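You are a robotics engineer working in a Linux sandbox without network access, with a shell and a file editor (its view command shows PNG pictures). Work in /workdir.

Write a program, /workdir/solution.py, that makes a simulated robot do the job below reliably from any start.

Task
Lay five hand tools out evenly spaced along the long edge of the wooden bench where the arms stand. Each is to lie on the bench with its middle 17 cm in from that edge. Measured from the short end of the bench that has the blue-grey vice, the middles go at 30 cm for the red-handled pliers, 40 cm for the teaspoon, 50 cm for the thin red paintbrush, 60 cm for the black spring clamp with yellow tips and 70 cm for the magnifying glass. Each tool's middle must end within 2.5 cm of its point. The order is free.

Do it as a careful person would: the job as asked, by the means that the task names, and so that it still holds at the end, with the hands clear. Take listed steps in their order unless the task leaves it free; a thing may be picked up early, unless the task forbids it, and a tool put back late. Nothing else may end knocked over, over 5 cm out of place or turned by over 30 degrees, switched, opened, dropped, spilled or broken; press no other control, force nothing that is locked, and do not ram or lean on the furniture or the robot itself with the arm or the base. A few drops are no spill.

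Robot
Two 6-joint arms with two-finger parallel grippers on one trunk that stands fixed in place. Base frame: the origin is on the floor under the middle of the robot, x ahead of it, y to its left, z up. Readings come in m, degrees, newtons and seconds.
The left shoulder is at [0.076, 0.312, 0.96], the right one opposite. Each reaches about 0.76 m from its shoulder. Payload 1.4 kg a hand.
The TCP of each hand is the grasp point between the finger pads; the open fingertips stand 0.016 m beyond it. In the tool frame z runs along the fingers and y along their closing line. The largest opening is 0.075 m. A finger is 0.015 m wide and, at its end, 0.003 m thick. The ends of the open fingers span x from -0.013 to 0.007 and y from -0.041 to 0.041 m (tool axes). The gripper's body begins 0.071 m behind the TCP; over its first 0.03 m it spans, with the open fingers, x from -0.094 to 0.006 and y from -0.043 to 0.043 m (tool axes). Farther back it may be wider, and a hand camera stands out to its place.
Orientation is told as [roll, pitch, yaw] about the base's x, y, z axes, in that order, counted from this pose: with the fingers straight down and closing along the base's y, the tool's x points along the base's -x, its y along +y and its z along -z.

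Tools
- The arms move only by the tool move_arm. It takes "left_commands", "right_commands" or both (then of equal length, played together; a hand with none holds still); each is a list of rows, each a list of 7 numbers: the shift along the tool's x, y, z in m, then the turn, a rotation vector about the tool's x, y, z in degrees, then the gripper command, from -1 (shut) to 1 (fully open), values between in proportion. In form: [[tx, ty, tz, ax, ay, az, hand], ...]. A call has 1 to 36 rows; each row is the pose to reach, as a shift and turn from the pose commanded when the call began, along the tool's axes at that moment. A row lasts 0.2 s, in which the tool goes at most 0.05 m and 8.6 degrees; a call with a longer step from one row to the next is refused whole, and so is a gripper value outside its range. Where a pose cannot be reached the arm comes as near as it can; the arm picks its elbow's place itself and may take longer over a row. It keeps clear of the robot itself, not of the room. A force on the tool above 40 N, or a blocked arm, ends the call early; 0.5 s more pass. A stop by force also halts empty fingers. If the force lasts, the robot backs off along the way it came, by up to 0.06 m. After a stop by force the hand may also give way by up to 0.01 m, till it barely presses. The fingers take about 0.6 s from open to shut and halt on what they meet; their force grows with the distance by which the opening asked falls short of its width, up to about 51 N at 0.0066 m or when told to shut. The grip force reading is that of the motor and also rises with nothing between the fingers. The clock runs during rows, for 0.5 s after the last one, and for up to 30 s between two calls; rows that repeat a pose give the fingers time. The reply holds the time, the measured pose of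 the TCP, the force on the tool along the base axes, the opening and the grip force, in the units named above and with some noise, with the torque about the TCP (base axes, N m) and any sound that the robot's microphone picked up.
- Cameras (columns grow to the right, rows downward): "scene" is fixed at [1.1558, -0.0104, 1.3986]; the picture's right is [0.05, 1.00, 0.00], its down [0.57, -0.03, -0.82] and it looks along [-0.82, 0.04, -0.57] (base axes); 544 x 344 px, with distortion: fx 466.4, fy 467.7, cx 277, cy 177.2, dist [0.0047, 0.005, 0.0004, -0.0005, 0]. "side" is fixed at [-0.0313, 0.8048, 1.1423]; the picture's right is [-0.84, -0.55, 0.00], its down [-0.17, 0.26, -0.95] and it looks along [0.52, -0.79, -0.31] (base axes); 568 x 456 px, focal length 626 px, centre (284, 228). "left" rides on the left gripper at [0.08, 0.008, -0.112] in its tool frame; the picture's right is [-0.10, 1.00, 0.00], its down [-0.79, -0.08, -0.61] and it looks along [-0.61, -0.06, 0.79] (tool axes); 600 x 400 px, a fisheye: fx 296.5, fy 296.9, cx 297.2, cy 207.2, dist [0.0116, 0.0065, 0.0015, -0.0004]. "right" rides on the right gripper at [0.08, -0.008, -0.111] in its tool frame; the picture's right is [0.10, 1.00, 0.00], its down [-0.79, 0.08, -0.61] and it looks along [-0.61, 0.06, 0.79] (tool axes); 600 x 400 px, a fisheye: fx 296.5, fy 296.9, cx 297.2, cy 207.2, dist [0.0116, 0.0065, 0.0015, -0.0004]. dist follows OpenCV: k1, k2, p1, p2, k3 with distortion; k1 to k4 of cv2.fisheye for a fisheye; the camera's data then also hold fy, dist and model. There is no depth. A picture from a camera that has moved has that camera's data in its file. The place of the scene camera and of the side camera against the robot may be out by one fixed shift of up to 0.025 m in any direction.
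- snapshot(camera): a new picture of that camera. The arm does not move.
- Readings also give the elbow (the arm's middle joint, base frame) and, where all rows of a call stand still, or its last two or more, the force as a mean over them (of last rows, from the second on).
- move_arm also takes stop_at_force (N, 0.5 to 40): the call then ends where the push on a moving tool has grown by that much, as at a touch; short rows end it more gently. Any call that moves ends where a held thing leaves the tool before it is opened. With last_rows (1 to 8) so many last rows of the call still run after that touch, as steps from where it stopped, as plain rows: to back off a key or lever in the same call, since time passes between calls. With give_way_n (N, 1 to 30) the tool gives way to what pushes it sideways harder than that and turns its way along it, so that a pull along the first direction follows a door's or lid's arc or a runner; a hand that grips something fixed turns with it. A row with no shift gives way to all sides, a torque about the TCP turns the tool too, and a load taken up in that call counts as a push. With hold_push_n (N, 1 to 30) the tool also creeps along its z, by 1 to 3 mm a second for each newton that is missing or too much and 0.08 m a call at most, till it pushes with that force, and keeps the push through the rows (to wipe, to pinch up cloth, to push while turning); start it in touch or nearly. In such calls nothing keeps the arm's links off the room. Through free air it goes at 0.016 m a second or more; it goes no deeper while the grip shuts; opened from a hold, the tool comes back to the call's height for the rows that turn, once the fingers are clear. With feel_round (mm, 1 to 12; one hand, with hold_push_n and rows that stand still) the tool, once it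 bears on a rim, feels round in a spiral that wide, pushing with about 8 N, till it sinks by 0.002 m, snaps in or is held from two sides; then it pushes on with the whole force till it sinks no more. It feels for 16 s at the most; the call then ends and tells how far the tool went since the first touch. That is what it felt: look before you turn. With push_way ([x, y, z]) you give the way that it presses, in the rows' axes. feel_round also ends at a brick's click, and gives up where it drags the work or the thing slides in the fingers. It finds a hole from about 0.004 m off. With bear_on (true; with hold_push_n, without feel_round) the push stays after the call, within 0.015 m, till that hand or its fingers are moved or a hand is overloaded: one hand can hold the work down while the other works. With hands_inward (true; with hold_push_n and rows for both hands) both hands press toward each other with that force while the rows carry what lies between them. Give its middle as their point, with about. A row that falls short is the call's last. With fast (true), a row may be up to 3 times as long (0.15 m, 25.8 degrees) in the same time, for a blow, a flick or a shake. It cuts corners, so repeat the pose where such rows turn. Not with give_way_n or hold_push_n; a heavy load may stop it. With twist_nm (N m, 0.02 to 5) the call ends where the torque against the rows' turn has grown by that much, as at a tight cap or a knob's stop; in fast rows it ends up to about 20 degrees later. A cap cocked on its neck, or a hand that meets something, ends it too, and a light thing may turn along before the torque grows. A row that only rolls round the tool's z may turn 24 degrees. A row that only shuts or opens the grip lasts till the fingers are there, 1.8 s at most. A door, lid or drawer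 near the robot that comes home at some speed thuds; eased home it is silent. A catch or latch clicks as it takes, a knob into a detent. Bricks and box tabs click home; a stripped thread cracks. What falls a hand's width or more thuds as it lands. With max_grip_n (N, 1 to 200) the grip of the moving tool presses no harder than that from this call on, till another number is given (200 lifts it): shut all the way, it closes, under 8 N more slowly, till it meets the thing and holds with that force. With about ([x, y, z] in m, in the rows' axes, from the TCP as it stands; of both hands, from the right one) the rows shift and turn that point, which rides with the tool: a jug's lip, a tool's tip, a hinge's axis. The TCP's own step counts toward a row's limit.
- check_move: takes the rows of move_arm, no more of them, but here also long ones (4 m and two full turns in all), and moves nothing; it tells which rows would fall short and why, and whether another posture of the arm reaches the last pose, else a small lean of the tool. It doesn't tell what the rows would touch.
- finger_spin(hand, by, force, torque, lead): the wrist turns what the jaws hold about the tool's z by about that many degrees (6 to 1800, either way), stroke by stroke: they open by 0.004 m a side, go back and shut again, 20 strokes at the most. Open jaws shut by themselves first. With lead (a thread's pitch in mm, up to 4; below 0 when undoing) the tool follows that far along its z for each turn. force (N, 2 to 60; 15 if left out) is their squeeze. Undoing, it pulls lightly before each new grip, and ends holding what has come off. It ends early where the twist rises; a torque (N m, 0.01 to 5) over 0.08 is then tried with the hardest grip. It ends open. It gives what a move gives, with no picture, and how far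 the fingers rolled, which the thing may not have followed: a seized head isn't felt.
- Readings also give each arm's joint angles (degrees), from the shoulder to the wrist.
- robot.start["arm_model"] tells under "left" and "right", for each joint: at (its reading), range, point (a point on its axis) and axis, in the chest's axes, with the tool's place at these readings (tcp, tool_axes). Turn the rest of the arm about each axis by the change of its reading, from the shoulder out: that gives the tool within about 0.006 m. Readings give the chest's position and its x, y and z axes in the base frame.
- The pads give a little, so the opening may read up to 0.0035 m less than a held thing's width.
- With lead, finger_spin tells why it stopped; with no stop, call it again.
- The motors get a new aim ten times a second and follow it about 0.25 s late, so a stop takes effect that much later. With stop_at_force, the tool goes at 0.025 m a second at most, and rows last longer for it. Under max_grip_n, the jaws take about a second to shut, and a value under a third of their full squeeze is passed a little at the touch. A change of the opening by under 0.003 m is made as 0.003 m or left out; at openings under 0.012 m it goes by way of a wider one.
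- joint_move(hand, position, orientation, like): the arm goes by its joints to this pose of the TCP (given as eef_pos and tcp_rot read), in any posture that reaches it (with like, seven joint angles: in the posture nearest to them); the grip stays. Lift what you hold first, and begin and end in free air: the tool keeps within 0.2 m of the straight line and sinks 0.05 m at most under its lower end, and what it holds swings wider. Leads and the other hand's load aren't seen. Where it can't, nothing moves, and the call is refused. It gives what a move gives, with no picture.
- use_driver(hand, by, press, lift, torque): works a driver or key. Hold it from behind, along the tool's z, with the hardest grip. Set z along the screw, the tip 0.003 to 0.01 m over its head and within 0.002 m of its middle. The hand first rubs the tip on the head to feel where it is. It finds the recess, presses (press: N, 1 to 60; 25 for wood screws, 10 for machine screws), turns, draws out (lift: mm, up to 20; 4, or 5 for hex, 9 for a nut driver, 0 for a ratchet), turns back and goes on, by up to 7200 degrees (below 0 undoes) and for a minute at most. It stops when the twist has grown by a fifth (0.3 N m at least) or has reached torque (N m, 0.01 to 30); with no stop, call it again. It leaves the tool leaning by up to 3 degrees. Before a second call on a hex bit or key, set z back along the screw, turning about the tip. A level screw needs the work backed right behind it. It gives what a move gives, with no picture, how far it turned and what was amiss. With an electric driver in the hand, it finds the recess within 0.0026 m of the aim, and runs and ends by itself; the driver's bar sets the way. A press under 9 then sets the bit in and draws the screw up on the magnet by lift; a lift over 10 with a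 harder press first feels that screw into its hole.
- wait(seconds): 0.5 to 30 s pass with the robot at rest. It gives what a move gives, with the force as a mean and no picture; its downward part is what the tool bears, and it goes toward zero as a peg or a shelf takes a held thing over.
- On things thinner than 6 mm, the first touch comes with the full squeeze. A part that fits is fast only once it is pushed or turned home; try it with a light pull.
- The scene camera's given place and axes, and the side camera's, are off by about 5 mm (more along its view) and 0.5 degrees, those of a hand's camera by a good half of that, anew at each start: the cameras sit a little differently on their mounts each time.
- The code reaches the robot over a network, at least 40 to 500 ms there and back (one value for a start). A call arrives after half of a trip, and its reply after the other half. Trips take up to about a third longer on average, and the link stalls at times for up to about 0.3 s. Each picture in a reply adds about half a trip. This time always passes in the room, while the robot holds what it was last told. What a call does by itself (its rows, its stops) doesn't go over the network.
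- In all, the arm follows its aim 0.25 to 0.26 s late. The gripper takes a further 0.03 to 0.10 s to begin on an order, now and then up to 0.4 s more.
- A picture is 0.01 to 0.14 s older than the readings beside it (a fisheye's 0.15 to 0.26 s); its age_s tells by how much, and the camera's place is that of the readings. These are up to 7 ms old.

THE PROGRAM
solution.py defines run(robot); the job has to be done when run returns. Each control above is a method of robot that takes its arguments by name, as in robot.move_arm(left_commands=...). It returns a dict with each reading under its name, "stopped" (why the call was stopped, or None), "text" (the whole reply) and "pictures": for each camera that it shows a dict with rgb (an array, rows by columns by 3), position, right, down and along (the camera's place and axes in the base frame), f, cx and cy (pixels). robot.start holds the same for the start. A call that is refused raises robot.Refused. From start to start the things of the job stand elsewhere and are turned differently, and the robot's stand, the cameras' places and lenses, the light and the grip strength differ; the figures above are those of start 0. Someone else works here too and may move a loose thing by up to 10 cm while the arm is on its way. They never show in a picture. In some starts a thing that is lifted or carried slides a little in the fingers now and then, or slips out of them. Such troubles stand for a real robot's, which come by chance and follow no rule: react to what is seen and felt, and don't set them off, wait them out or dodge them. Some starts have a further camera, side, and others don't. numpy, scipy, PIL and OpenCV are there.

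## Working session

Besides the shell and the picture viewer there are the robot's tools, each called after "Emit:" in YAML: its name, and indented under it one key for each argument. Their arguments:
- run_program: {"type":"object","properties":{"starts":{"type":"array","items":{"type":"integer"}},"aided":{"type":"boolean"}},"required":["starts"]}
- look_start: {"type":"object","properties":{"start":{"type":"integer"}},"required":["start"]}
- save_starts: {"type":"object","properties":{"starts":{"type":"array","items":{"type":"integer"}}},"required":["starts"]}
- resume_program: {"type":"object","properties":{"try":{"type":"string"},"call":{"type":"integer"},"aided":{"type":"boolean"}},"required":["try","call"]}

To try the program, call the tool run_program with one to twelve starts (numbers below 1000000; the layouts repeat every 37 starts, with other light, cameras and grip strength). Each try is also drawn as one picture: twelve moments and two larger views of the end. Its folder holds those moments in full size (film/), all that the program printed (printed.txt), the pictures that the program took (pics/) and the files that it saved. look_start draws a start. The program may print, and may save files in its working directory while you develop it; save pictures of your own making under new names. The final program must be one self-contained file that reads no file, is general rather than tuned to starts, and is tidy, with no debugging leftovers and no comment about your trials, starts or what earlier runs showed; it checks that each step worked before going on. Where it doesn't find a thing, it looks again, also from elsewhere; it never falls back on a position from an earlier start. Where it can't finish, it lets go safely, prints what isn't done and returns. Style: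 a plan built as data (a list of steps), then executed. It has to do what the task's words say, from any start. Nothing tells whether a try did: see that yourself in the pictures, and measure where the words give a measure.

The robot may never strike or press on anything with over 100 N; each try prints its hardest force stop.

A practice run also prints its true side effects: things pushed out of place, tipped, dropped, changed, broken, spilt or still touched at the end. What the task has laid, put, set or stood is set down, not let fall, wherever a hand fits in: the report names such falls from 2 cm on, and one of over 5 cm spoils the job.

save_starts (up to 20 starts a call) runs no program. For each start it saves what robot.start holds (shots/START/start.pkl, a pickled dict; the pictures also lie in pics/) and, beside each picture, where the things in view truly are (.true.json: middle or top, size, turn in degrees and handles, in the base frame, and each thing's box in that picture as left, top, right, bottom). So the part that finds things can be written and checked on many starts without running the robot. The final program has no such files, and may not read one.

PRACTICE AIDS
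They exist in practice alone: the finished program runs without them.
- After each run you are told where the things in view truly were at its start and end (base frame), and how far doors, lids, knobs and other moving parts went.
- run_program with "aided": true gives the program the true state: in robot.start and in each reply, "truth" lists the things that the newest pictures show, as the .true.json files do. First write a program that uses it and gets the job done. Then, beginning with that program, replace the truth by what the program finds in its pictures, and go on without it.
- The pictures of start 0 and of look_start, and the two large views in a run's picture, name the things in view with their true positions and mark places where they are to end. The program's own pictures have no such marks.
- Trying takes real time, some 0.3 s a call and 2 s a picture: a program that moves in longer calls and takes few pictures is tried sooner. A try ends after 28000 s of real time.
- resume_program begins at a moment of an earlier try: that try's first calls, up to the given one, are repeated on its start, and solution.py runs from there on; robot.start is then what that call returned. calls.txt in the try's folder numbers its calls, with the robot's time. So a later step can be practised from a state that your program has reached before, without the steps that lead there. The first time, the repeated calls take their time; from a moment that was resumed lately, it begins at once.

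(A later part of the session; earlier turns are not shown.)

```bash
cd /workdir && cat src/p6_plan.py
```

```text
# ---------------------------------------------------------------- planning

TIP = 0.0175                # from the TCP down to the tips of tilted fingers
LIFT = 0.042                # how high a tool is carried
BACK_OFF = 0.08             # from where a tool is looked at, along the fingers
LANE = 0.13                 # the hands travel along the bench no farther in than this

Grasp = namedtuple('Grasp', 'arm along turn tilt opening')
Move = namedtuple('Move', 'cost tool grasp source target')
Step = namedtuple('Step', 'action move')


def grasp_pose(grasp, place, height=0):
    """The hand's pose for this grasp of a tool, with the fingertips that high over the bench."""
    xy = place.xy + grasp.along * unit(place.yaw)
    return hand_pose((*xy, TOP + TIP + height), place.yaw + grasp.turn, grasp.tilt)


def look_pose(grasp, place):
    pose = grasp_pose(grasp, place)
    return shifted(pose, -BACK_OFF * pose.R[:, 2])


def hand_discs(grasp, place):
    """Footprints of the open fingers at the tools' level and of the palm above them."""
    pose = grasp_pose(grasp, place)
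    fingers = np.array([(x, side * (grasp.opening / 2 + 0.004)) for x in (-0.012, -0.004, 0.004) for side in (-1, 1)])
    overhang = 0.094 * np.cos(grasp.tilt) - 0.071 * np.sin(grasp.tilt)
    palm = np.array(list(product((overhang - 0.01, 0), (-0.04, 0, 0.04))))
    return [np.c_[pose.p[:2] + points @ turn2(place.yaw + grasp.turn).T, np.full(len(points), radius)]
            for points, radius in ((fingers, 0.005), (palm, 0.01))]


def clearance(discs, others):
    return (np.linalg.norm(discs[:, None, :2] - others[:, :2], axis=-1) - discs[:, 2:] - others[:, 2]).min(initial=1)


def shortfall(room, wanted):
    return max(0, 1 - room / wanted)


class Planner:
    """Works out which hand takes which tool when, and where one is put aside if they block each other."""

    TILTS = np.array([28, 22, 34, 40]) * DEG

    def __init__(self, bench, arms, cues, places, tolerance):
        self.bench, self.arms, self.places, self.tolerance = bench, arms, places, tolerance
        self.reach = {}
        free = np.uint8(sum(cue.on_map(cue.bare()) for cue in cues) > 0)
        free[bench.measure(cell_point(np.moveaxis(np.indices(MAP_SHAPE), 0, -1)))[0] < 0.015] = 1
        for x, y, radius in np.vstack([np.zeros((0, 3))] + [tool.discs(place) for tool, place in places.items()]):
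            cv2.circle(free, point_cell((x, y))[::-1].astype(int).tolist(), int(radius / MM) + 12, 1, -1)
        free = cv2.morphologyEx(free, cv2.MORPH_CLOSE, np.ones((13, 13)))
        self.distance = cv2.distanceTransform(free, cv2.DIST_L2, 5) * MM

    def room(self, discs):
        """How far each of these discs keeps from all on the bench that is not one of the tools."""
        return ndimage.map_coordinates(self.distance, point_cell(discs[:, :2]).T, order=0) - discs[:, 2]

    def spot(self, tool, depth, along, turn):
        yaw = self.bench.yaw - turn
        return Place(self.bench.point(depth, along) - turn2(yaw) @ tool.middle, yaw)

    def laid(self, tool, place):
        miss, slant = self.bench.miss(tool, place)
        return miss < self.tolerance and slant < 20 * self.tolerance

    def reaches(self, grasp, place):
        key = grasp[:4], *place.xy.round(3), round(place.yaw, 2)
        if key not in self.reach:
            poses = grasp_pose(grasp, place), grasp_pose(grasp, place, LIFT + 0.01), look_pose(grasp, place)
            self.reach[key] = all(grasp.arm.posture(pose) is not None for pose in poses)
        return self.reach[key]

    def move(self, tool, places, depth, along):
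        """The best way to bring a tool to this spot, or None."""
        source = places[tool]
        others = np.vstack([np.zeros((0, 3))] + [other.discs(at) for other, at in places.items() if other is not tool])
        pinned = any(other.width(0) < tool.width(0) and clearance(tool.discs(source), other.discs(at)) < 0.002
                     for other, at in places.items())
        options = []
        for turn, nearer in product((0, np.pi), (0, 0.004, 0.007)):
            target = self.spot(tool, depth - nearer, along, turn)
            spacing, room = clearance(tool.discs(target), others), self.room(tool.discs(target))
            if spacing < 0.006 or np.mean(room < 0) > 0.25 or np.cos(source.yaw + turn) < -0.5:
                continue
            base = 1 + 3 * pinned + 20 * nearer + shortfall(spacing, 0.015) + 0.5 * shortfall(room.min(), 0.015)
            for (i, grip), (j, play) in product(enumerate(tool.grips), enumerate((0.03, 0.02, 0.013))):
                for k, tilt in enumerate(self.TILTS):
                    grasp = Grasp(None, grip, turn, tilt, min(OPEN, tool.width(grip) + play))
                    cost = base + 0.1 * i + 0.2 * j + 0.05 * k
                    for fingers, palm in (hand_discs(grasp, source), hand_discs(grasp, target)):
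                        cost += 2 * shortfall(min(clearance(fingers, others), *self.room(fingers)), 0.008)
                        cost += 0.3 * shortfall(self.room(palm).min(), 0.02)
                    options.append(Move(cost, tool, grasp, source, target))
        arms = sorted(self.arms, key=lambda arm: -arm.sign * (source.xy[1] + self.bench.point(depth, along)[1]))
        for option, arm in product(sorted(options, key=lambda option: option.cost), arms):
            grasp = option.grasp._replace(arm=arm)
            if self.reaches(grasp, source) and self.reaches(grasp, option.target):
                return option._replace(grasp=grasp)
        return None

    def direct(self, places):
        """Moves straight into the row, the easiest first, and their cost with that of the tools left over."""
        left = [tool for tool, place in places.items() if not self.laid(tool, place)]
        moves = [move for tool in left if (move := self.move(tool, places, ROW_DEPTH, tool.along))]
        if not moves:
            return [], 50 * len(left)
        move = min(moves, key=lambda move: move.cost)
        rest, cost = self.direct({**places, move.tool: move.target})
        return [move] + rest, move.cost + cost

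    def aside(self, places, cost):
        """A move out of the way that brings the cost of the whole below this one, or None."""
        best = None
        for tool, place in places.items():
            here = self.bench.measure(place.xy)[1]
            spots = sorted(np.arange(0.1, 1.1, 0.025), key=lambda along: abs(along - here))
            moves = (move for along in spots if (move := self.move(tool, places, LANE - 0.01, along)))
            for move in islice(moves, 8):
                total = move.cost + 0.5 + self.direct({**places, tool: move.target})[1]
                if total < cost - 0.05:
                    best, cost = move, total
        return best

    def steps(self):
        """The plan: a list of steps that lays every tool that can be laid."""
        places, plan = dict(self.places), []
        for _ in range(2 * len(TOOLS)):
            moves, cost = self.direct(places)
            move = moves[0] if moves else None
            if cost and not (move and move.cost < 3):
                move = self.aside(places, cost) or move
            if not move:
                break
            plan += [Step(action, move) for action in ('approach', 'grip', 'carry', 'lay', 'check')]
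            places[move.tool] = move.target
        return plan
```

```bash
cd /workdir && cat src/p7_job.py src/dev.py build.py ed.py ev.py lg.py
```

```text
# ---------------------------------------------------------------- doing the job

class Job:
    """Surveys the bench, has a plan made, and executes its steps."""

    ROUNDS = 7
    # Where the pictures of a survey are taken from: shifts inward and outward, changing from one survey to the next.
    VANTAGES = [(0, 0), (0.03, -0.07), (-0.02, 0.07)]

    def __init__(self, robot):
        self.arms = [Arm(robot, side) for side in ('left', 'right')]
        self.bench, self.fronts, self.places = None, {}, {}
        self.held = None                # where the gripped tool lies in the hand, and the hand's height at the grip
        self.tolerance = 0.011

    # ------------------------------------------------ getting about

    def rest(self, arm):
        pose = hand_pose((0.27, arm.sign * 0.38, TOP + 0.23), 0, 5 * DEG)
        if np.linalg.norm(arm.pose.p - pose.p) > 0.04:
            self.travel(arm, pose)

    def travel(self, arm, target, pace=0.04, within=0.02):
        """Go to the target, by way of the lane where the hand is or gets farther in than that."""
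        for pose in (arm.pose, target) if self.bench else ():
            excess = self.bench.measure(pose.p[:2])[0] - LANE
            if excess > 0.015 and np.linalg.norm(target.p - arm.pose.p) > 0.03:
                arm.move(shifted(pose, np.r_[-excess * unit(self.bench.yaw), 0]), pace)
        arm.move(target, pace, within)

    # ------------------------------------------------ looking

    def find_front(self, arm):
        """Roughly the x of the front edge, as this arm's readings have it."""
        for x, y, tilt in ((0.27, 0.38, 5), (0.27, 0.25, 0), (0.35, 0.25, 15)):
            arm.move(hand_pose((x, arm.sign * y, TOP + 0.23), 0, tilt * DEG))
            edge = Overhead(View(arm)).edge(0, 1, (0.15, 0.6), (-1, 1))
            if len(edge):
                return np.median(edge[:, 0])
        raise Setback('the front edge of the bench is not in sight')

    def sweep(self, inward, outward):
        """Pictures along the front of the bench, by one hand after the other."""
        views = []
        for arm in self.arms:
            arm.set_fingers(OPEN)
            front = self.bench.point(0, 0.5)[0] if self.bench else self.fronts[arm]
            for y in (0.02, 0.17, 0.32, 0.47):
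                poses = (hand_pose((front + 0.02 + inward - back, arm.sign * (y + outward), TOP + 0.23), 0, tilt * DEG)
                         for back, tilt in product((0, 0.03, 0.06), (12, 16, 20, 24)))
                pose = next((pose for pose in poses if arm.posture(pose) is not None), None)
                if pose:
                    arm.move(pose)
                    views.append(self.bench.look(arm) if self.bench else View(arm))
            arm.finger_offset = View.OFFSETS[np.argmax(sum(view.finger_edges for view in views if view.arm is arm))]
            self.rest(arm)
        return views

    def survey(self, vantage):
        """Find the bench, if that is still to do, and the tools on it; gives the cue maps."""
        for arm in self.arms:
            self.rest(arm)
        if not self.bench:
            self.fronts = {arm: self.find_front(arm) for arm in self.arms}
        views = self.sweep(*vantage)
        self.bench = self.bench or Bench(views, np.mean(list(self.fronts.values())))
        cues = [Cues(view, self.bench) for view in views]
        self.places = {}
        for tool in TOOLS:
            fit = search(cues, tool, (self.bench.point(0.16, 0.5)[0], 0), (0.17, 0.7), np.arange(0, 360, 6) * DEG)
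            note('survey', tool, fit)
            if fit.score > tool.least:
                self.places[tool] = fit.place
                for cue in cues:
                    cue.wipe(tool, fit.place)
        return cues

    def sight(self, arm, tool, expected):
        """Where the hand's camera shows a tool that should be about there, or None."""
        cue = Cues(self.bench.look(arm), self.bench)
        fit = search([cue], tool, expected.xy, (0.03, 0.03), expected.yaw + np.arange(-20, 21, 4) * DEG)
        note('sight', tool, fit, expected)
        return fit.place if fit.score > 0.8 * tool.least else None

    def confirm(self, arm, tool):
        """Check that a tool still lies where it was last seen, and sharpen that."""
        before = self.places[tool]
        place = self.sight(arm, tool, before)
        if not place or np.linalg.norm(place.xy - before.xy) > 0.014 or abs(wrap(place.yaw - before.yaw)) > 10 * DEG:
            raise Setback(f'the {tool.name} is not where it was')
        self.places[tool] = place

    # ------------------------------------------------ the steps

    def approach(self, move):
        """Bring the open fingers over the tool."""
        tool, grasp, arm = move.tool, move.grasp, move.grasp.arm
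        for other in self.arms:
            if other is not arm:
                self.rest(other)
        arm.opening = grasp.opening
        self.travel(arm, look_pose(grasp, self.places[tool]), within=0.008)
        self.confirm(arm, tool)
        arm.move(grasp_pose(grasp, self.places[tool], 0.035), 0.02, 0.003)
        self.confirm(arm, tool)

    def lower(self, arm, pose):
        """Lower the hand till it lightly touches, which should be at about this pose."""
        touched = arm.touch_down(pose)
        note('touch', touched, (arm.pose.p - pose.p) * 1000)
        if not touched or arm.pose.p[2] > pose.p[2] + 0.009:
            raise Setback(f'the {arm.side} hand does not meet the bench where it should')

    def check_hold(self, move):
        arm = move.grasp.arm
        note('width', arm.width * 1000, move.tool.width(move.grasp.along) * 1000)
        if arm.width < 0.0008 or abs(arm.width - move.tool.width(move.grasp.along)) > 0.014:
            raise Setback(f'the {move.tool.name} is not held as it should be')

    def grip(self, move):
        arm, place = move.grasp.arm, self.places[move.tool]
        self.lower(arm, grasp_pose(move.grasp, place))
        self.held = move, arm.pose.p[2] - TOP - TIP
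        arm.set_fingers(0)
        self.check_hold(move)
        self.slide(move)

    def carry(self, move):
        """Carry the tool low over the bench to just short of its target, and see how it lies in the hand."""
        tool, grasp, arm = move.tool, move.grasp, move.grasp.arm
        arm.move(grasp_pose(grasp, self.places[tool], LIFT), 0.012, 0.005)
        self.check_hold(move)
        excess = max(0, self.bench.measure(move.target.xy)[0] - LANE)
        short = Place(move.target.xy - excess * unit(self.bench.yaw), move.target.yaw)
        self.travel(arm, grasp_pose(grasp, short, LIFT), 0.025, 0.006)
        self.check_hold(move)
        self.in_hand = grasp._replace(along=grasp.along - 0 * self.slide(move))

    def slide(self, move):
        """How far the held tool lies along the fingers from where it should."""
        tool, grasp, arm = move.tool, move.grasp, move.grasp.arm
        view, hand = self.bench.look(arm), arm.pose
        cue = Cues(view, self.bench, hand.p[2] - TOP - TIP - self.held[1])
        yaw = np.arctan2(-hand.R[0, 1], hand.R[1, 1]) - grasp.turn
        slides = np.arange(-30, 31) * MM
        places = [Place(hand.p[:2] + (slide - grasp.along) * unit(yaw), yaw) for slide in slides]
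        scores = list(map(cue.scorer(tool, places[len(places) // 2]), places))
        best = np.argmax(scores)
        note('sight', tool, Fit(scores[best], slides[best] * 1000, places[best]), places[30], 'HELD')
        return slides[best]

    def lay(self, move):
        arm = move.grasp.arm
        arm.move(grasp_pose(self.in_hand, move.target, LIFT), 0.015, 0.004)
        self.check_hold(move)
        self.lower(arm, grasp_pose(self.in_hand, move.target, self.held[1]))
        self.check_hold(move)
        self.release(arm, move.grasp.opening)
        self.places[move.tool] = move.target

    def release(self, arm, opening):
        arm.set_fingers(opening)
        self.held = None
        arm.move(shifted(arm.pose, (0, 0, 0.04)), 0.012, 0.008)

    def check(self, move):
        """Look whether the tool lies where it was to be laid."""
        move.grasp.arm.move(look_pose(move.grasp, move.target), 0.025, 0.008)
        self.confirm(move.grasp.arm, move.tool)

    # ------------------------------------------------ the whole

    def recover(self):
        """Set down what a hand still holds, and lift the hands off the bench."""
        if self.held:
            move = self.held[0]
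            arm = move.grasp.arm
            if arm.width > 0.0008 and arm.pose.p[2] > TOP + TIP + 0.012:
                arm.touch_down(shifted(arm.pose, (0, 0, TOP + TIP - arm.pose.p[2])))
            self.release(arm, min(OPEN, max(move.grasp.opening, arm.width + 0.015)))
        for arm in self.arms:
            if arm.pose.p[2] < TOP + 0.07:
                arm.move(shifted(arm.pose, (0, 0, TOP + 0.08 - arm.pose.p[2])), 0.015)

    def run(self):
        for attempt in range(self.ROUNDS):
            try:
                self.recover()
                cues = self.survey(self.VANTAGES[attempt % len(self.VANTAGES)])
                plan = Planner(self.bench, self.arms, cues, self.places, self.tolerance).steps()
                note('plan', plan)
                if not plan and len(self.places) == len(TOOLS):
                    break
                for step in plan:
                    getattr(self, step.action)(step.move)
            except Setback as setback:
                print(f'Looking again: {setback}.')
        for tool in TOOLS:
            if tool not in self.places:
                print(f'Not done: the {tool.name} was not found.')
            else:
                print(f'The {tool.name} lies {self.bench.miss(tool, self.places[tool])[0] / MM:.0f} mm from its point.')


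def run(robot):
    Job(robot).run()


# ---- development recorder (not part of the final program)
import pickle as _pickle, time as _time, traceback as _tb
_run = run
_N = []; _REC = []; _JOB = []
_init = Job.__init__
def _i(s, r): _init(s, r); _JOB.append(s)
Job.__init__ = _i
def _f(a):
    B = _JOB[0].bench
    if isinstance(a, Tool): return a.name[:6]
    if isinstance(a, Fit): return 's%.2f v%.2f %s' % (a.score, a.seen, _f(a.place))
    if isinstance(a, Place): return '(%.1f %.1f %.1f)' % (*np.array(B.measure(a.xy)) * 1000, wrap(a.yaw - B.yaw) / DEG)
    if isinstance(a, list) and a and isinstance(a[0], Step):
        return ' | '.join('%s %s a%.0f t%.0f o%.0f ->%s c%.1f' % (m.tool.name[:4], m.grasp.arm.side[0], m.grasp.along * 1000, m.grasp.tilt / DEG, m.grasp.opening * 1000, _f(m.target), m.cost) for m in [x.move for x in a if x.action == 'grip'])
    if isinstance(a, (np.ndarray, float)): return np.array2string(np.asarray(a), precision=1, suppress_small=True)
    return str(a)
def note(*a):
    r = _REC[0]; line = '%3d ' % (len(r.log) - 1) + ' '.join(map(_f, a))
    if a[0] == 'sight' and 'truth' in r.start:
        nm = {'paintbrush': 'flux brush'}.get(a[1].name, a[1].name)
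        t = [t for t in r.log[-1][2]['truth'] if t['name'] == nm]
        st = [t for _, _, q in r.log for t in q.get('truth') or [] if t['name'] == 'bare bench strip']
        if t and st:
            t = t[0]; y = np.radians(t['yaw'] + 180); c = np.array(t['centre'][:2]) - {'pliers': 0.0078, 'spring clamp': -0.0212}.get(nm, 0) * unit(y + np.pi / 2)
            line += ' true (%.1f %.1f %.1f) z%.1f tilt %s' % ((c[0] - st[0]['top'][0] + .125) * 1000, (st[0]['top'][1] + .79 - c[1]) * 1000, wrap(y) / DEG, (t['centre'][2] - .75) * 1000, t.get('tilt'))
    _N.append(line)
_look = Bench.look
_V = {}
def _l(s, arm):
    e0 = arm.error(arm.joints); v = _look(s, arm); _V[len(_REC[0].log) - 1] = (v.C, v.R, (arm.error(arm.joints) - e0) * [1e3, 1e3, 1e3, 57.3, 57.3, 57.3]); return v
Bench.look = _l
class _Rec:
    def __init__(s, robot):
        s._r, s.start, s.Refused, s.log = robot, robot.start, robot.Refused, [('start', None, robot.start)]
    def __getattr__(s, name):
        def call(**kw):
            r = getattr(s._r, name)(**kw)
            s.log.append((name, kw, r))
            return r
        return call
_print = print
def print(*a):
    note('PRINT', *a)
    if not str(a[0]).startswith('The '): _print(len(_REC[0].log) - 1, *a)
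def run(robot):
    rec = _Rec(robot); _REC[:] = [rec]; _JOB.clear(); _N.clear(); _V.clear(); t0 = _time.process_time()
    try:
        _run(rec)
    except BaseException:
        print(_tb.format_exc()[-900:])
    finally:
        _print('cpu %.0f s' % (_time.process_time() - t0))
        _pickle.dump(rec.log, open('log.pkl', 'wb'))
        _pickle.dump((_JOB[0].bench.__dict__ if _JOB[0].bench else None, _V), open('state.pkl', 'wb'))
        open('notes.txt', 'w').write('\n'.join(_N) + '\n')
import sys,re
s=''.join(open(f'src/{p}.py').read() for p in ('p1_head','p2_arm','p3_view','p4_bench','p5_find','p6_plan','p7_job'))
if sys.argv[1:]==['final']: s=re.sub(r'(?m)^ *note\(.*\n','',s)
else: s+=open('src/dev.py').read()
open('solution.py','w').write(s);compile(s,'solution.py','exec');print(len(s.splitlines()),'lines')
def sub(f,*pairs):
    s=open(f'src/{f}.py').read()
    for a,b in zip(pairs[::2],pairs[1::2]):
        assert s.count(a)==1,(f,a,s.count(a));s=s.replace(a,b)
    open(f'src/{f}.py','w').write(s)
def between(f,a,b,new):
    s=open(f'src/{f}.py').read();assert s.count(a)==1,(f,a);i=s.index(a);j=s.index(b,i) if b else len(s)
    open(f'src/{f}.py','w').write(s[:i]+new+s[j:])
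# end state of aided runs from their logs
import sys,pickle,numpy as np,glob,re
G={'pliers':.3,'teaspoon':.4,'flux brush':.5,'spring clamp':.6,'magnifying glass':.7}
for p in sorted(glob.glob(f'runs/{sys.argv[1]}_start*'),key=lambda p:int(p.split('start')[1])):
    log=pickle.load(open(p+'/log.pkl','rb'));T={}
    for n,k,r in log:
        for t in r.get('truth') or []: T[t['name']]=t
    if not T: continue
    xe=T['bare bench strip']['top'][0]-0.125;ye=T['bare bench strip']['top'][1]+0.79
    print(p[9:],' '.join('%s(%+.0f %+.0f %+.0f)'%(n[:4],(T[n]['centre'][0]-xe-.17)*1000,(ye-T[n]['centre'][1]-a)*1000,T[n]['yaw']%360-180) for n,a in G.items()),re.findall(r'(\d+) mm from',open(p+'/notes.txt').read()))
import pickle,sys,numpy as np
from kin import rpy
np.set_printoptions(precision=1,suppress=True,linewidth=170,floatmode='fixed')
log=pickle.load(open(sys.argv[1]+'/log.pkl','rb'));last=log[0][2]
for i,(n,k,r) in enumerate(log):
    if int(sys.argv[2])<=i<=int(sys.argv[3]):
        if n=='move_arm':
            key=[a for a in k if 'commands' in a][0];s=key[:-9];row=np.array(k[key][-1]);R=rpy(*last[s+'_tcp_rot'])
            print(i,s[0],len(k[key]),'cmd',R@row[:3]*1000,'got',(np.array(r[s+'_eef_pos'])-last[s+'_eef_pos'])*1000,'at',np.array(r[s+'_eef_pos'])*1000,np.array(r[s+'_tcp_rot']),'F',np.array(r[s+'_force']),'w%.1f'%(r[s+'_gripper_width']*1000),(r['stopped'] or '')[:60])
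        else: print(i,n)
    if 'left_eef_pos' in r: last=r
```

```bash
cd /workdir && cat src/p3_view.py src/p4_bench.py
```

```text
# ---------------------------------------------------------------- pictures

MAP_ORIGIN, MAP_SHAPE = np.array([0.10, -0.90]), (800, 1800)    # a grid of 1 mm cells on the bench


def cell_point(cells):
    return MAP_ORIGIN + np.asarray(cells) * MM


def point_cell(points):
    return (np.asarray(points) - MAP_ORIGIN) / MM


class View:
    """A picture from a hand's camera, with the camera's pose."""

    FINGER = [(0.007, 0.018, 0.004), (-0.005, 0.018, 0.004), (0.012, -0.055, 0.02), (-0.094, -0.066, 0.016)]
    PALM = list(product((-0.094, 0.008), (-0.055, 0.055), (-0.062, -0.12)))
    OFFSETS = np.arange(-8, 8.1, 0.5) * MM

    def __init__(self, arm):
        self.arm, self.tcp = arm, arm.reading.p
        self.picture = picture = arm.robot.snapshot(camera=arm.side)['pictures'][arm.side]
        self.rgb = picture['rgb']
        axes = np.array([picture['right'], picture['down'], picture['along']]).T
        self.reading = Pose(np.array(picture['position']), spin(rotvec(axes)))
        self.terms, self.scatter = arm.error_model(arm.joints)
        self.correct(np.zeros(6))
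        self.clear, self.finger_edges = self.unobstructed(), self.finger_contrast()
        self.correct(self.terms @ arm.bias)

    def correct(self, error):
        """Place the camera for this error of the hand's pose."""
        turn = spin(error[3:])
        self.C, self.R = self.tcp + error[:3] + turn @ (self.reading.p - self.tcp), turn @ self.reading.R

    def unobstructed(self):
        """The pixels within the lens's circle that the hand itself does not cover."""
        height, width = self.rgb.shape[:2]
        clear = cv2.circle(np.zeros((height, width), np.uint8), (width // 2, height // 2), int(0.54 * width), 1, -1)
        fingers = [[(x, self.arm.finger_offset + side * (self.arm.width / 2 + y), z)
                    for x, z, thick in self.FINGER for y in (-0.0015, thick)] for side in (-1, 1)]
        share = np.linspace(0, 1, 8)[:, None, None, None]
        for corners in map(np.array, fingers + [self.PALM]):
            points = (corners[:, None] * share + corners * (1 - share)).reshape(-1, 3)
            pixels = self.project(self.tcp + points @ self.arm.reading.R.T)
            cv2.fillConvexPoly(clear, cv2.convexHull(pixels.round().astype(np.int32)), 0)
        return clear

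    def finger_contrast(self):
        """How sharply the fingers' inner edges show, for each of the offsets along their closing line."""
        light = np.log(self.rgb.mean(-1, dtype=np.float32) + 12)
        edge = np.linspace((-0.009, 0, 0.012), (-0.022, 0, 0), 12)
        contrast = 0
        for side, outward in product((-1, 1), (-1, 1)):
            across = self.OFFSETS + side * (self.arm.width / 2 + outward * 0.0012)
            pixels = self.project(self.tcp + (edge + across[:, None, None] * (0, 1, 0)) @ self.arm.reading.R.T)
            contrast -= outward * cv2.remap(light, pixels, None, cv2.INTER_LINEAR).mean(1)
        return contrast

    def project(self, points):
        """Pixels of points, by the fisheye model."""
        picture = self.picture
        local = ((points - self.C) @ self.R).astype(np.float32)
        radius = np.hypot(local[..., 0], local[..., 1]) + 1e-9
        angle = np.arctan2(radius, local[..., 2])
        scale = angle * np.polyval(np.float32([*picture['dist'][::-1], 1]), angle * angle) / radius
        return np.stack([local[..., 0] * scale * picture['f'] + picture['cx'],
                         local[..., 1] * scale * picture['fy'] + picture['cy']], -1).astype(np.float32)

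    def rays(self, points):
        """Directions, in the camera's axes, to these points of the bench."""
        return (np.c_[points, np.full(len(points), TOP)] - self.C) @ self.R

    def hits(self, rays):
        """Where such rays meet the bench."""
        rays = rays @ self.R.T
        return self.C[:2] + rays[:, :2] * (TOP - self.C[2]) / rays[:, 2:]


class Overhead:
    """A view redrawn as from straight above, true to scale at one level, on a window of the map."""

    def __init__(self, view, level=TOP, bench=None):
        self.foot, self.height = view.C[:2].copy(), view.C[2] - level
        reach = np.clip(2.6 * self.height, 0.3, 0.5)
        low, high = (np.clip(point_cell(self.foot + corner), 0, MAP_SHAPE).astype(int)
                     for corner in ((-0.1, -0.85 * reach), (reach, 0.85 * reach)))
        self.low, self.window = low, tuple(map(slice, low, high))
        self.points = cell_point(np.moveaxis(np.mgrid[self.window], 0, -1))
        pixels = view.project(np.dstack([self.points, np.full(high - low, level)]))
        self.rgb = cv2.remap(view.rgb.astype(np.float32), pixels, None, cv2.INTER_CUBIC).clip(0, 255)
        self.seen = cv2.erode(cv2.remap(view.clear, pixels, None, cv2.INTER_NEAREST), np.ones((5, 5))) > 0
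        offsets = self.points - self.foot
        if bench:
            self.seen &= bench.covers(self.foot + offsets * (view.C[2] - TOP) / self.height)
        self.slope = np.hypot(offsets[..., 0], offsets[..., 1]) / self.height
        pixel_size = self.height * (1 + self.slope ** 2) / view.picture['f']
        self.sharpness = (self.seen / np.hypot(pixel_size / MM, 0.7) ** 4).astype(np.float32)
        red, green, blue = np.moveaxis(np.log(blur(self.rgb, 0.7) + 12), -1, 0)
        self.colour = np.dstack([(red + green + blue) / 3, red - green, green - blue])
        self.wood = self.background()

    def background(self):
        """Lightness, redness and yellowness of the wood about each cell."""
        small, seen = blur(self.colour, 2)[2::5, 2::5], self.seen[2::5, 2::5]
        if seen.any():
            small = small[tuple(ndimage.distance_transform_edt(~seen, return_distances=False, return_indices=True))]
        zero, gain = np.float32([2.4, -0.6, -0.6]), np.float32([78, 200, 200])
        small = cv2.medianBlur(((small - zero) * gain).clip(0, 255).astype(np.uint8), 21) / gain + zero
        return cv2.resize(blur(small, 1.5), self.seen.shape[::-1])

    def on_map(self, values):
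        whole = np.zeros(MAP_SHAPE, np.float32)
        whole[self.window] = values
        return whole

    def grain(self):
        """The fine pattern of the bare wood, and where it is seen."""
        plain = (np.abs(self.colour - self.wood) < (0.28, 0.1, 0.1)).all(-1) & self.seen & (self.slope < 2.2)
        plain &= (self.wood[..., 1] > 0) & (self.wood[..., 2] > -0.06)
        mask = cv2.erode(plain.astype(np.float32), np.ones((9, 9)))
        fine, coarse = (blur(self.colour[..., 0] * mask, sigma) / (blur(mask, sigma) + 1e-3) for sigma in (1, 5))
        return self.on_map(np.clip(fine - coarse, -0.06, 0.06) * mask), self.on_map(mask)

    def edge(self, axis, sign, xs, ys):
        """Points of the straight edge within these ranges where the wood begins, going along +-axis."""
        red = cv2.medianBlur(self.rgb[..., 0].astype(np.uint8), 31).astype(np.float32)
        rise = sign * np.gradient(blur(red, 1.2), axis=axis) / (cv2.dilate(red, np.ones((9, 9))) + 20)
        x, y = np.moveaxis(self.points, -1, 0)
        rise *= ndimage.minimum_filter(self.seen, 9) & (self.slope < 1.6)
        rise *= (xs[0] < x) & (x < xs[1]) & (ys[0] < y) & (y < ys[1])
        rise, points = rise.swapaxes(0, axis)[:, ::10], self.points.swapaxes(0, axis)[:, ::10]
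        points = points[rise.argmax(0), np.arange(rise.shape[1])][rise.max(0) > 0.045]
        best = points[:0]
        for slant in np.arange(-8, 8, 0.25) * DEG if len(points) else ():
            across = points[:, axis] - slant * points[:, 1 - axis]
            agree = np.abs(across - across[:, None]) < 1.5 * MM
            best = max(best, points[agree[agree.sum(1).argmax()]], key=len)
        return best if len(best) >= 10 else best[:0]


def match_grain(grain, mask, other, other_mask, span):
    """Where patches of one grain lie in another: points, their counterparts, and weights for the gaps."""
    half, found = np.array([20, 30]), []
    shared = cv2.blur(mask * other_mask, tuple(2 * half[::-1]))
    for i, j in np.argwhere(shared[60:-60:26, 60:-60:40] > 0.6) * (26, 40) + 60:
        patch, around = (image[i - h:i + h, j - w:j + w] for image, (h, w) in ((grain, half), (other, half + span)))
        fit = cv2.matchTemplate(around, patch, cv2.TM_CCORR_NORMED).astype(float)
        k, m = np.unravel_index(fit.argmax(), fit.shape)
        if fit[k, m] < 0.35 or min(k, m) < 1 or max(k, m) >= 2 * span:
            continue
        near = fit[k - 1:k + 2, m - 1:m + 2]
        slope = np.array([near[2, 1] - near[0, 1], near[1, 2] - near[1, 0]]) / 2
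        cross = (near[0, 2] + near[2, 0] - near[0, 0] - near[2, 2]) / 4
        bend = np.array([[near[:, 1] @ (-1, 2, -1), cross], [cross, near[1] @ (-1, 2, -1)]])
        if np.linalg.eigvalsh(bend)[0] < 1e-3:
            continue
        shift = (k - span, m - span) + np.clip(np.linalg.solve(bend, slope), -1, 1)
        spread = (np.linalg.inv(bend) * 0.16 * (1.05 - fit[k, m]) + 0.3 * np.eye(2)) * MM ** 2
        found.append((cell_point((i, j)), cell_point((i, j) + shift), np.linalg.cholesky(np.linalg.inv(spread)).T))
    return [np.array(column) for column in zip(*found)] if len(found) >= 4 else None


def weighed(weights, gaps):
    """Residuals of matched points, with outliers toned down."""
    return np.arcsinh(np.einsum('nij,nj->ni', weights, gaps)).ravel()


# ---------------------------------------------------------------- the bench

class Bench:
    """The bench's edges and its grain, worked out from overlapping views together with the arms' errors."""

    # Rounds of matching: how far a patch may be off (mm), how far apart two views may be, whether of different arms.
    ROUNDS = [(30, 0.22, False), (14, 0.22, False), (20, 0.22, True), (6, 0.38, True)]

    def __init__(self, views, front):
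        overheads = [Overhead(view) for view in views]
        fronts = [(view, view.rays(overhead.edge(0, 1, (front - 0.06, front + 0.06), (-1, 1))))
                  for view, overhead in zip(views, overheads)]
        if sum(len(rays) for _, rays in fronts) < 40:
            raise Setback('the front edge of the bench is not in sight')
        self.side, ends, end = self.vice_end(views, overheads, front)
        self.corner, self.yaw = np.array([front, end]), 0.0
        self.adjust(views, fronts, ends)
        overheads = [Overhead(view, TOP, self) for view in views]
        grains = [overhead.grain() for overhead in overheads]
        weights = [overhead.on_map(overhead.sharpness) * mask for overhead, (_, mask) in zip(overheads, grains)]
        self.grain = sum(grain * weight for (grain, _), weight in zip(grains, weights)) / (sum(weights) + 1e-9)
        self.grain_mask = (sum(weights) > 0).astype(np.float32)

    @staticmethod
    def vice_end(views, overheads, front):
        """The short end with the blue-grey vice: its side, rays to its edge, and roughly its y."""
        choices = []
        for side in (1, -1):
            edges = [overhead.edge(1, -side, (front + 0.02, front + 0.25), sorted((0.2 * side, side)))
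                     for overhead in overheads]
            end = np.median(max(edges, key=len)[:, 1]) if any(map(len, edges)) else None
            ends, blue_grey = [], 0
            for view, overhead, edge in zip(views, overheads, edges):
                if len(edge) and abs(np.median(edge[:, 1]) - end) < 0.04:
                    ends.append((view, view.rays(edge)))
                    x, y = np.moveaxis(overhead.points, -1, 0)
                    inside = overhead.seen & (x > front + 0.04) & (np.abs(side * (end - y) - 0.14) < 0.11)
                    tint = overhead.colour[inside][:, 1:].sum(1)
                    blue_grey += (tint < np.median(tint) - 0.3).sum() if len(tint) else 0
            choices.append((blue_grey, side, ends, end))
        blue_grey, side, ends, end = max(choices, key=lambda choice: choice[0])
        if blue_grey < 200:
            raise Setback('the end of the bench with the vice is not in sight')
        return side, ends, end

    def adjust(self, views, fronts, ends):
        """Fit the arms' biases, each view's own error and the two edges to the pictures."""
        arms = list(dict.fromkeys(view.arm for view in views))
        roots = [np.linalg.cholesky(view.scatter) for view in views]
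        rough, count = self.corner, Arm.TERMS * len(arms)
        height = np.mean([view.C[2] - TOP for view in views])

        def residuals(x, links):
            self.corner, self.yaw = rough + 0.05 * x[-2:], 0.05 * x[-3]
            for arm, bias in zip(arms, x[:count].reshape(len(arms), -1)):
                arm.bias = bias.copy()
            for view, root, own in zip(views, roots, x[count:-3].reshape(-1, 6)):
                view.correct(view.terms @ view.arm.bias + root @ own)
            scale = height / np.mean([view.C[2] - TOP for view in views])
            parts = [weighed(weights * scale, a.hits(rays_a) - b.hits(rays_b))
                     for a, rays_a, b, rays_b, weights in links]
            parts += [np.arcsinh(self.measure(view.hits(rays))[axis] / 0.004)
                      for axis, edges in enumerate((fronts, ends)) for view, rays in edges]
            return np.concatenate([x] + parts)

        x = np.zeros(count + 6 * len(views) + 3)
        for span, apart, across_arms in self.ROUNDS:
            grains, links = {view: Overhead(view).grain() for view in views}, []
            for a, b in combinations(views, 2):
                if (across_arms or a.arm is b.arm) and np.linalg.norm(a.C - b.C) < apart:
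                    found = match_grain(*grains[a], *grains[b], span)
                    if found:
                        links.append((a, a.rays(found[0]), b, b.rays(found[1]), found[2]))
            fit = least_squares(residuals, x, args=(links,), max_nfev=40, ftol=1e-5)
            x = fit.x
            residuals(x, links)
        if len(links) < len(views) - 1:
            raise Setback('the pictures of the bench do not fit together')
        doubt = np.linalg.inv(fit.jac.T @ fit.jac)
        for arm, block in zip(arms, np.arange(count).reshape(len(arms), -1)):
            arm.doubt = doubt[np.ix_(block, block)]

    def measure(self, points):
        """Distances of points from the front edge and from the vice end."""
        local = (points - self.corner) @ turn2(self.yaw)
        return local[..., 0], -self.side * local[..., 1]

    def point(self, depth, along):
        return self.corner + turn2(self.yaw) @ (depth, -self.side * along)

    def miss(self, tool, place):
        """How far a tool's middle is from its point in the row, and how far it is from lying square."""
        middle = place.xy + turn2(place.yaw) @ tool.middle
        return np.linalg.norm(middle - self.point(ROW_DEPTH, tool.along)), abs(wrap(place.yaw - self.yaw, np.pi))

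    def covers(self, points):
        return np.minimum(*self.measure(points)) > 0.003

    def look(self, arm):
        """Take a picture, place it by the grain, and learn from that what the arm's readings are off by."""
        view = View(arm)
        expected = view.terms @ arm.bias
        spread = view.terms @ arm.doubt @ view.terms.T + view.scatter
        root, x, fit = np.linalg.cholesky(spread), np.zeros(6), None

        def residuals(x, rays, points, weights):
            view.correct(expected + root @ x)
            return np.r_[x, weighed(weights, view.hits(rays) - points)]

        for span in (14, 4):
            found = match_grain(*Overhead(view, TOP, self).grain(), self.grain, self.grain_mask, span)
            if found:
                fit = least_squares(residuals, x, args=(view.rays(found[0]), *found[1:]))
                x = fit.x
                view.correct(expected + root @ x)
        if fit:
            gain = arm.doubt @ view.terms.T @ np.linalg.inv(spread) @ root
            arm.bias = arm.bias + gain @ x
            arm.doubt = arm.doubt - gain @ (np.eye(6) - np.linalg.inv(fit.jac.T @ fit.jac)) @ gain.T
        return view
```

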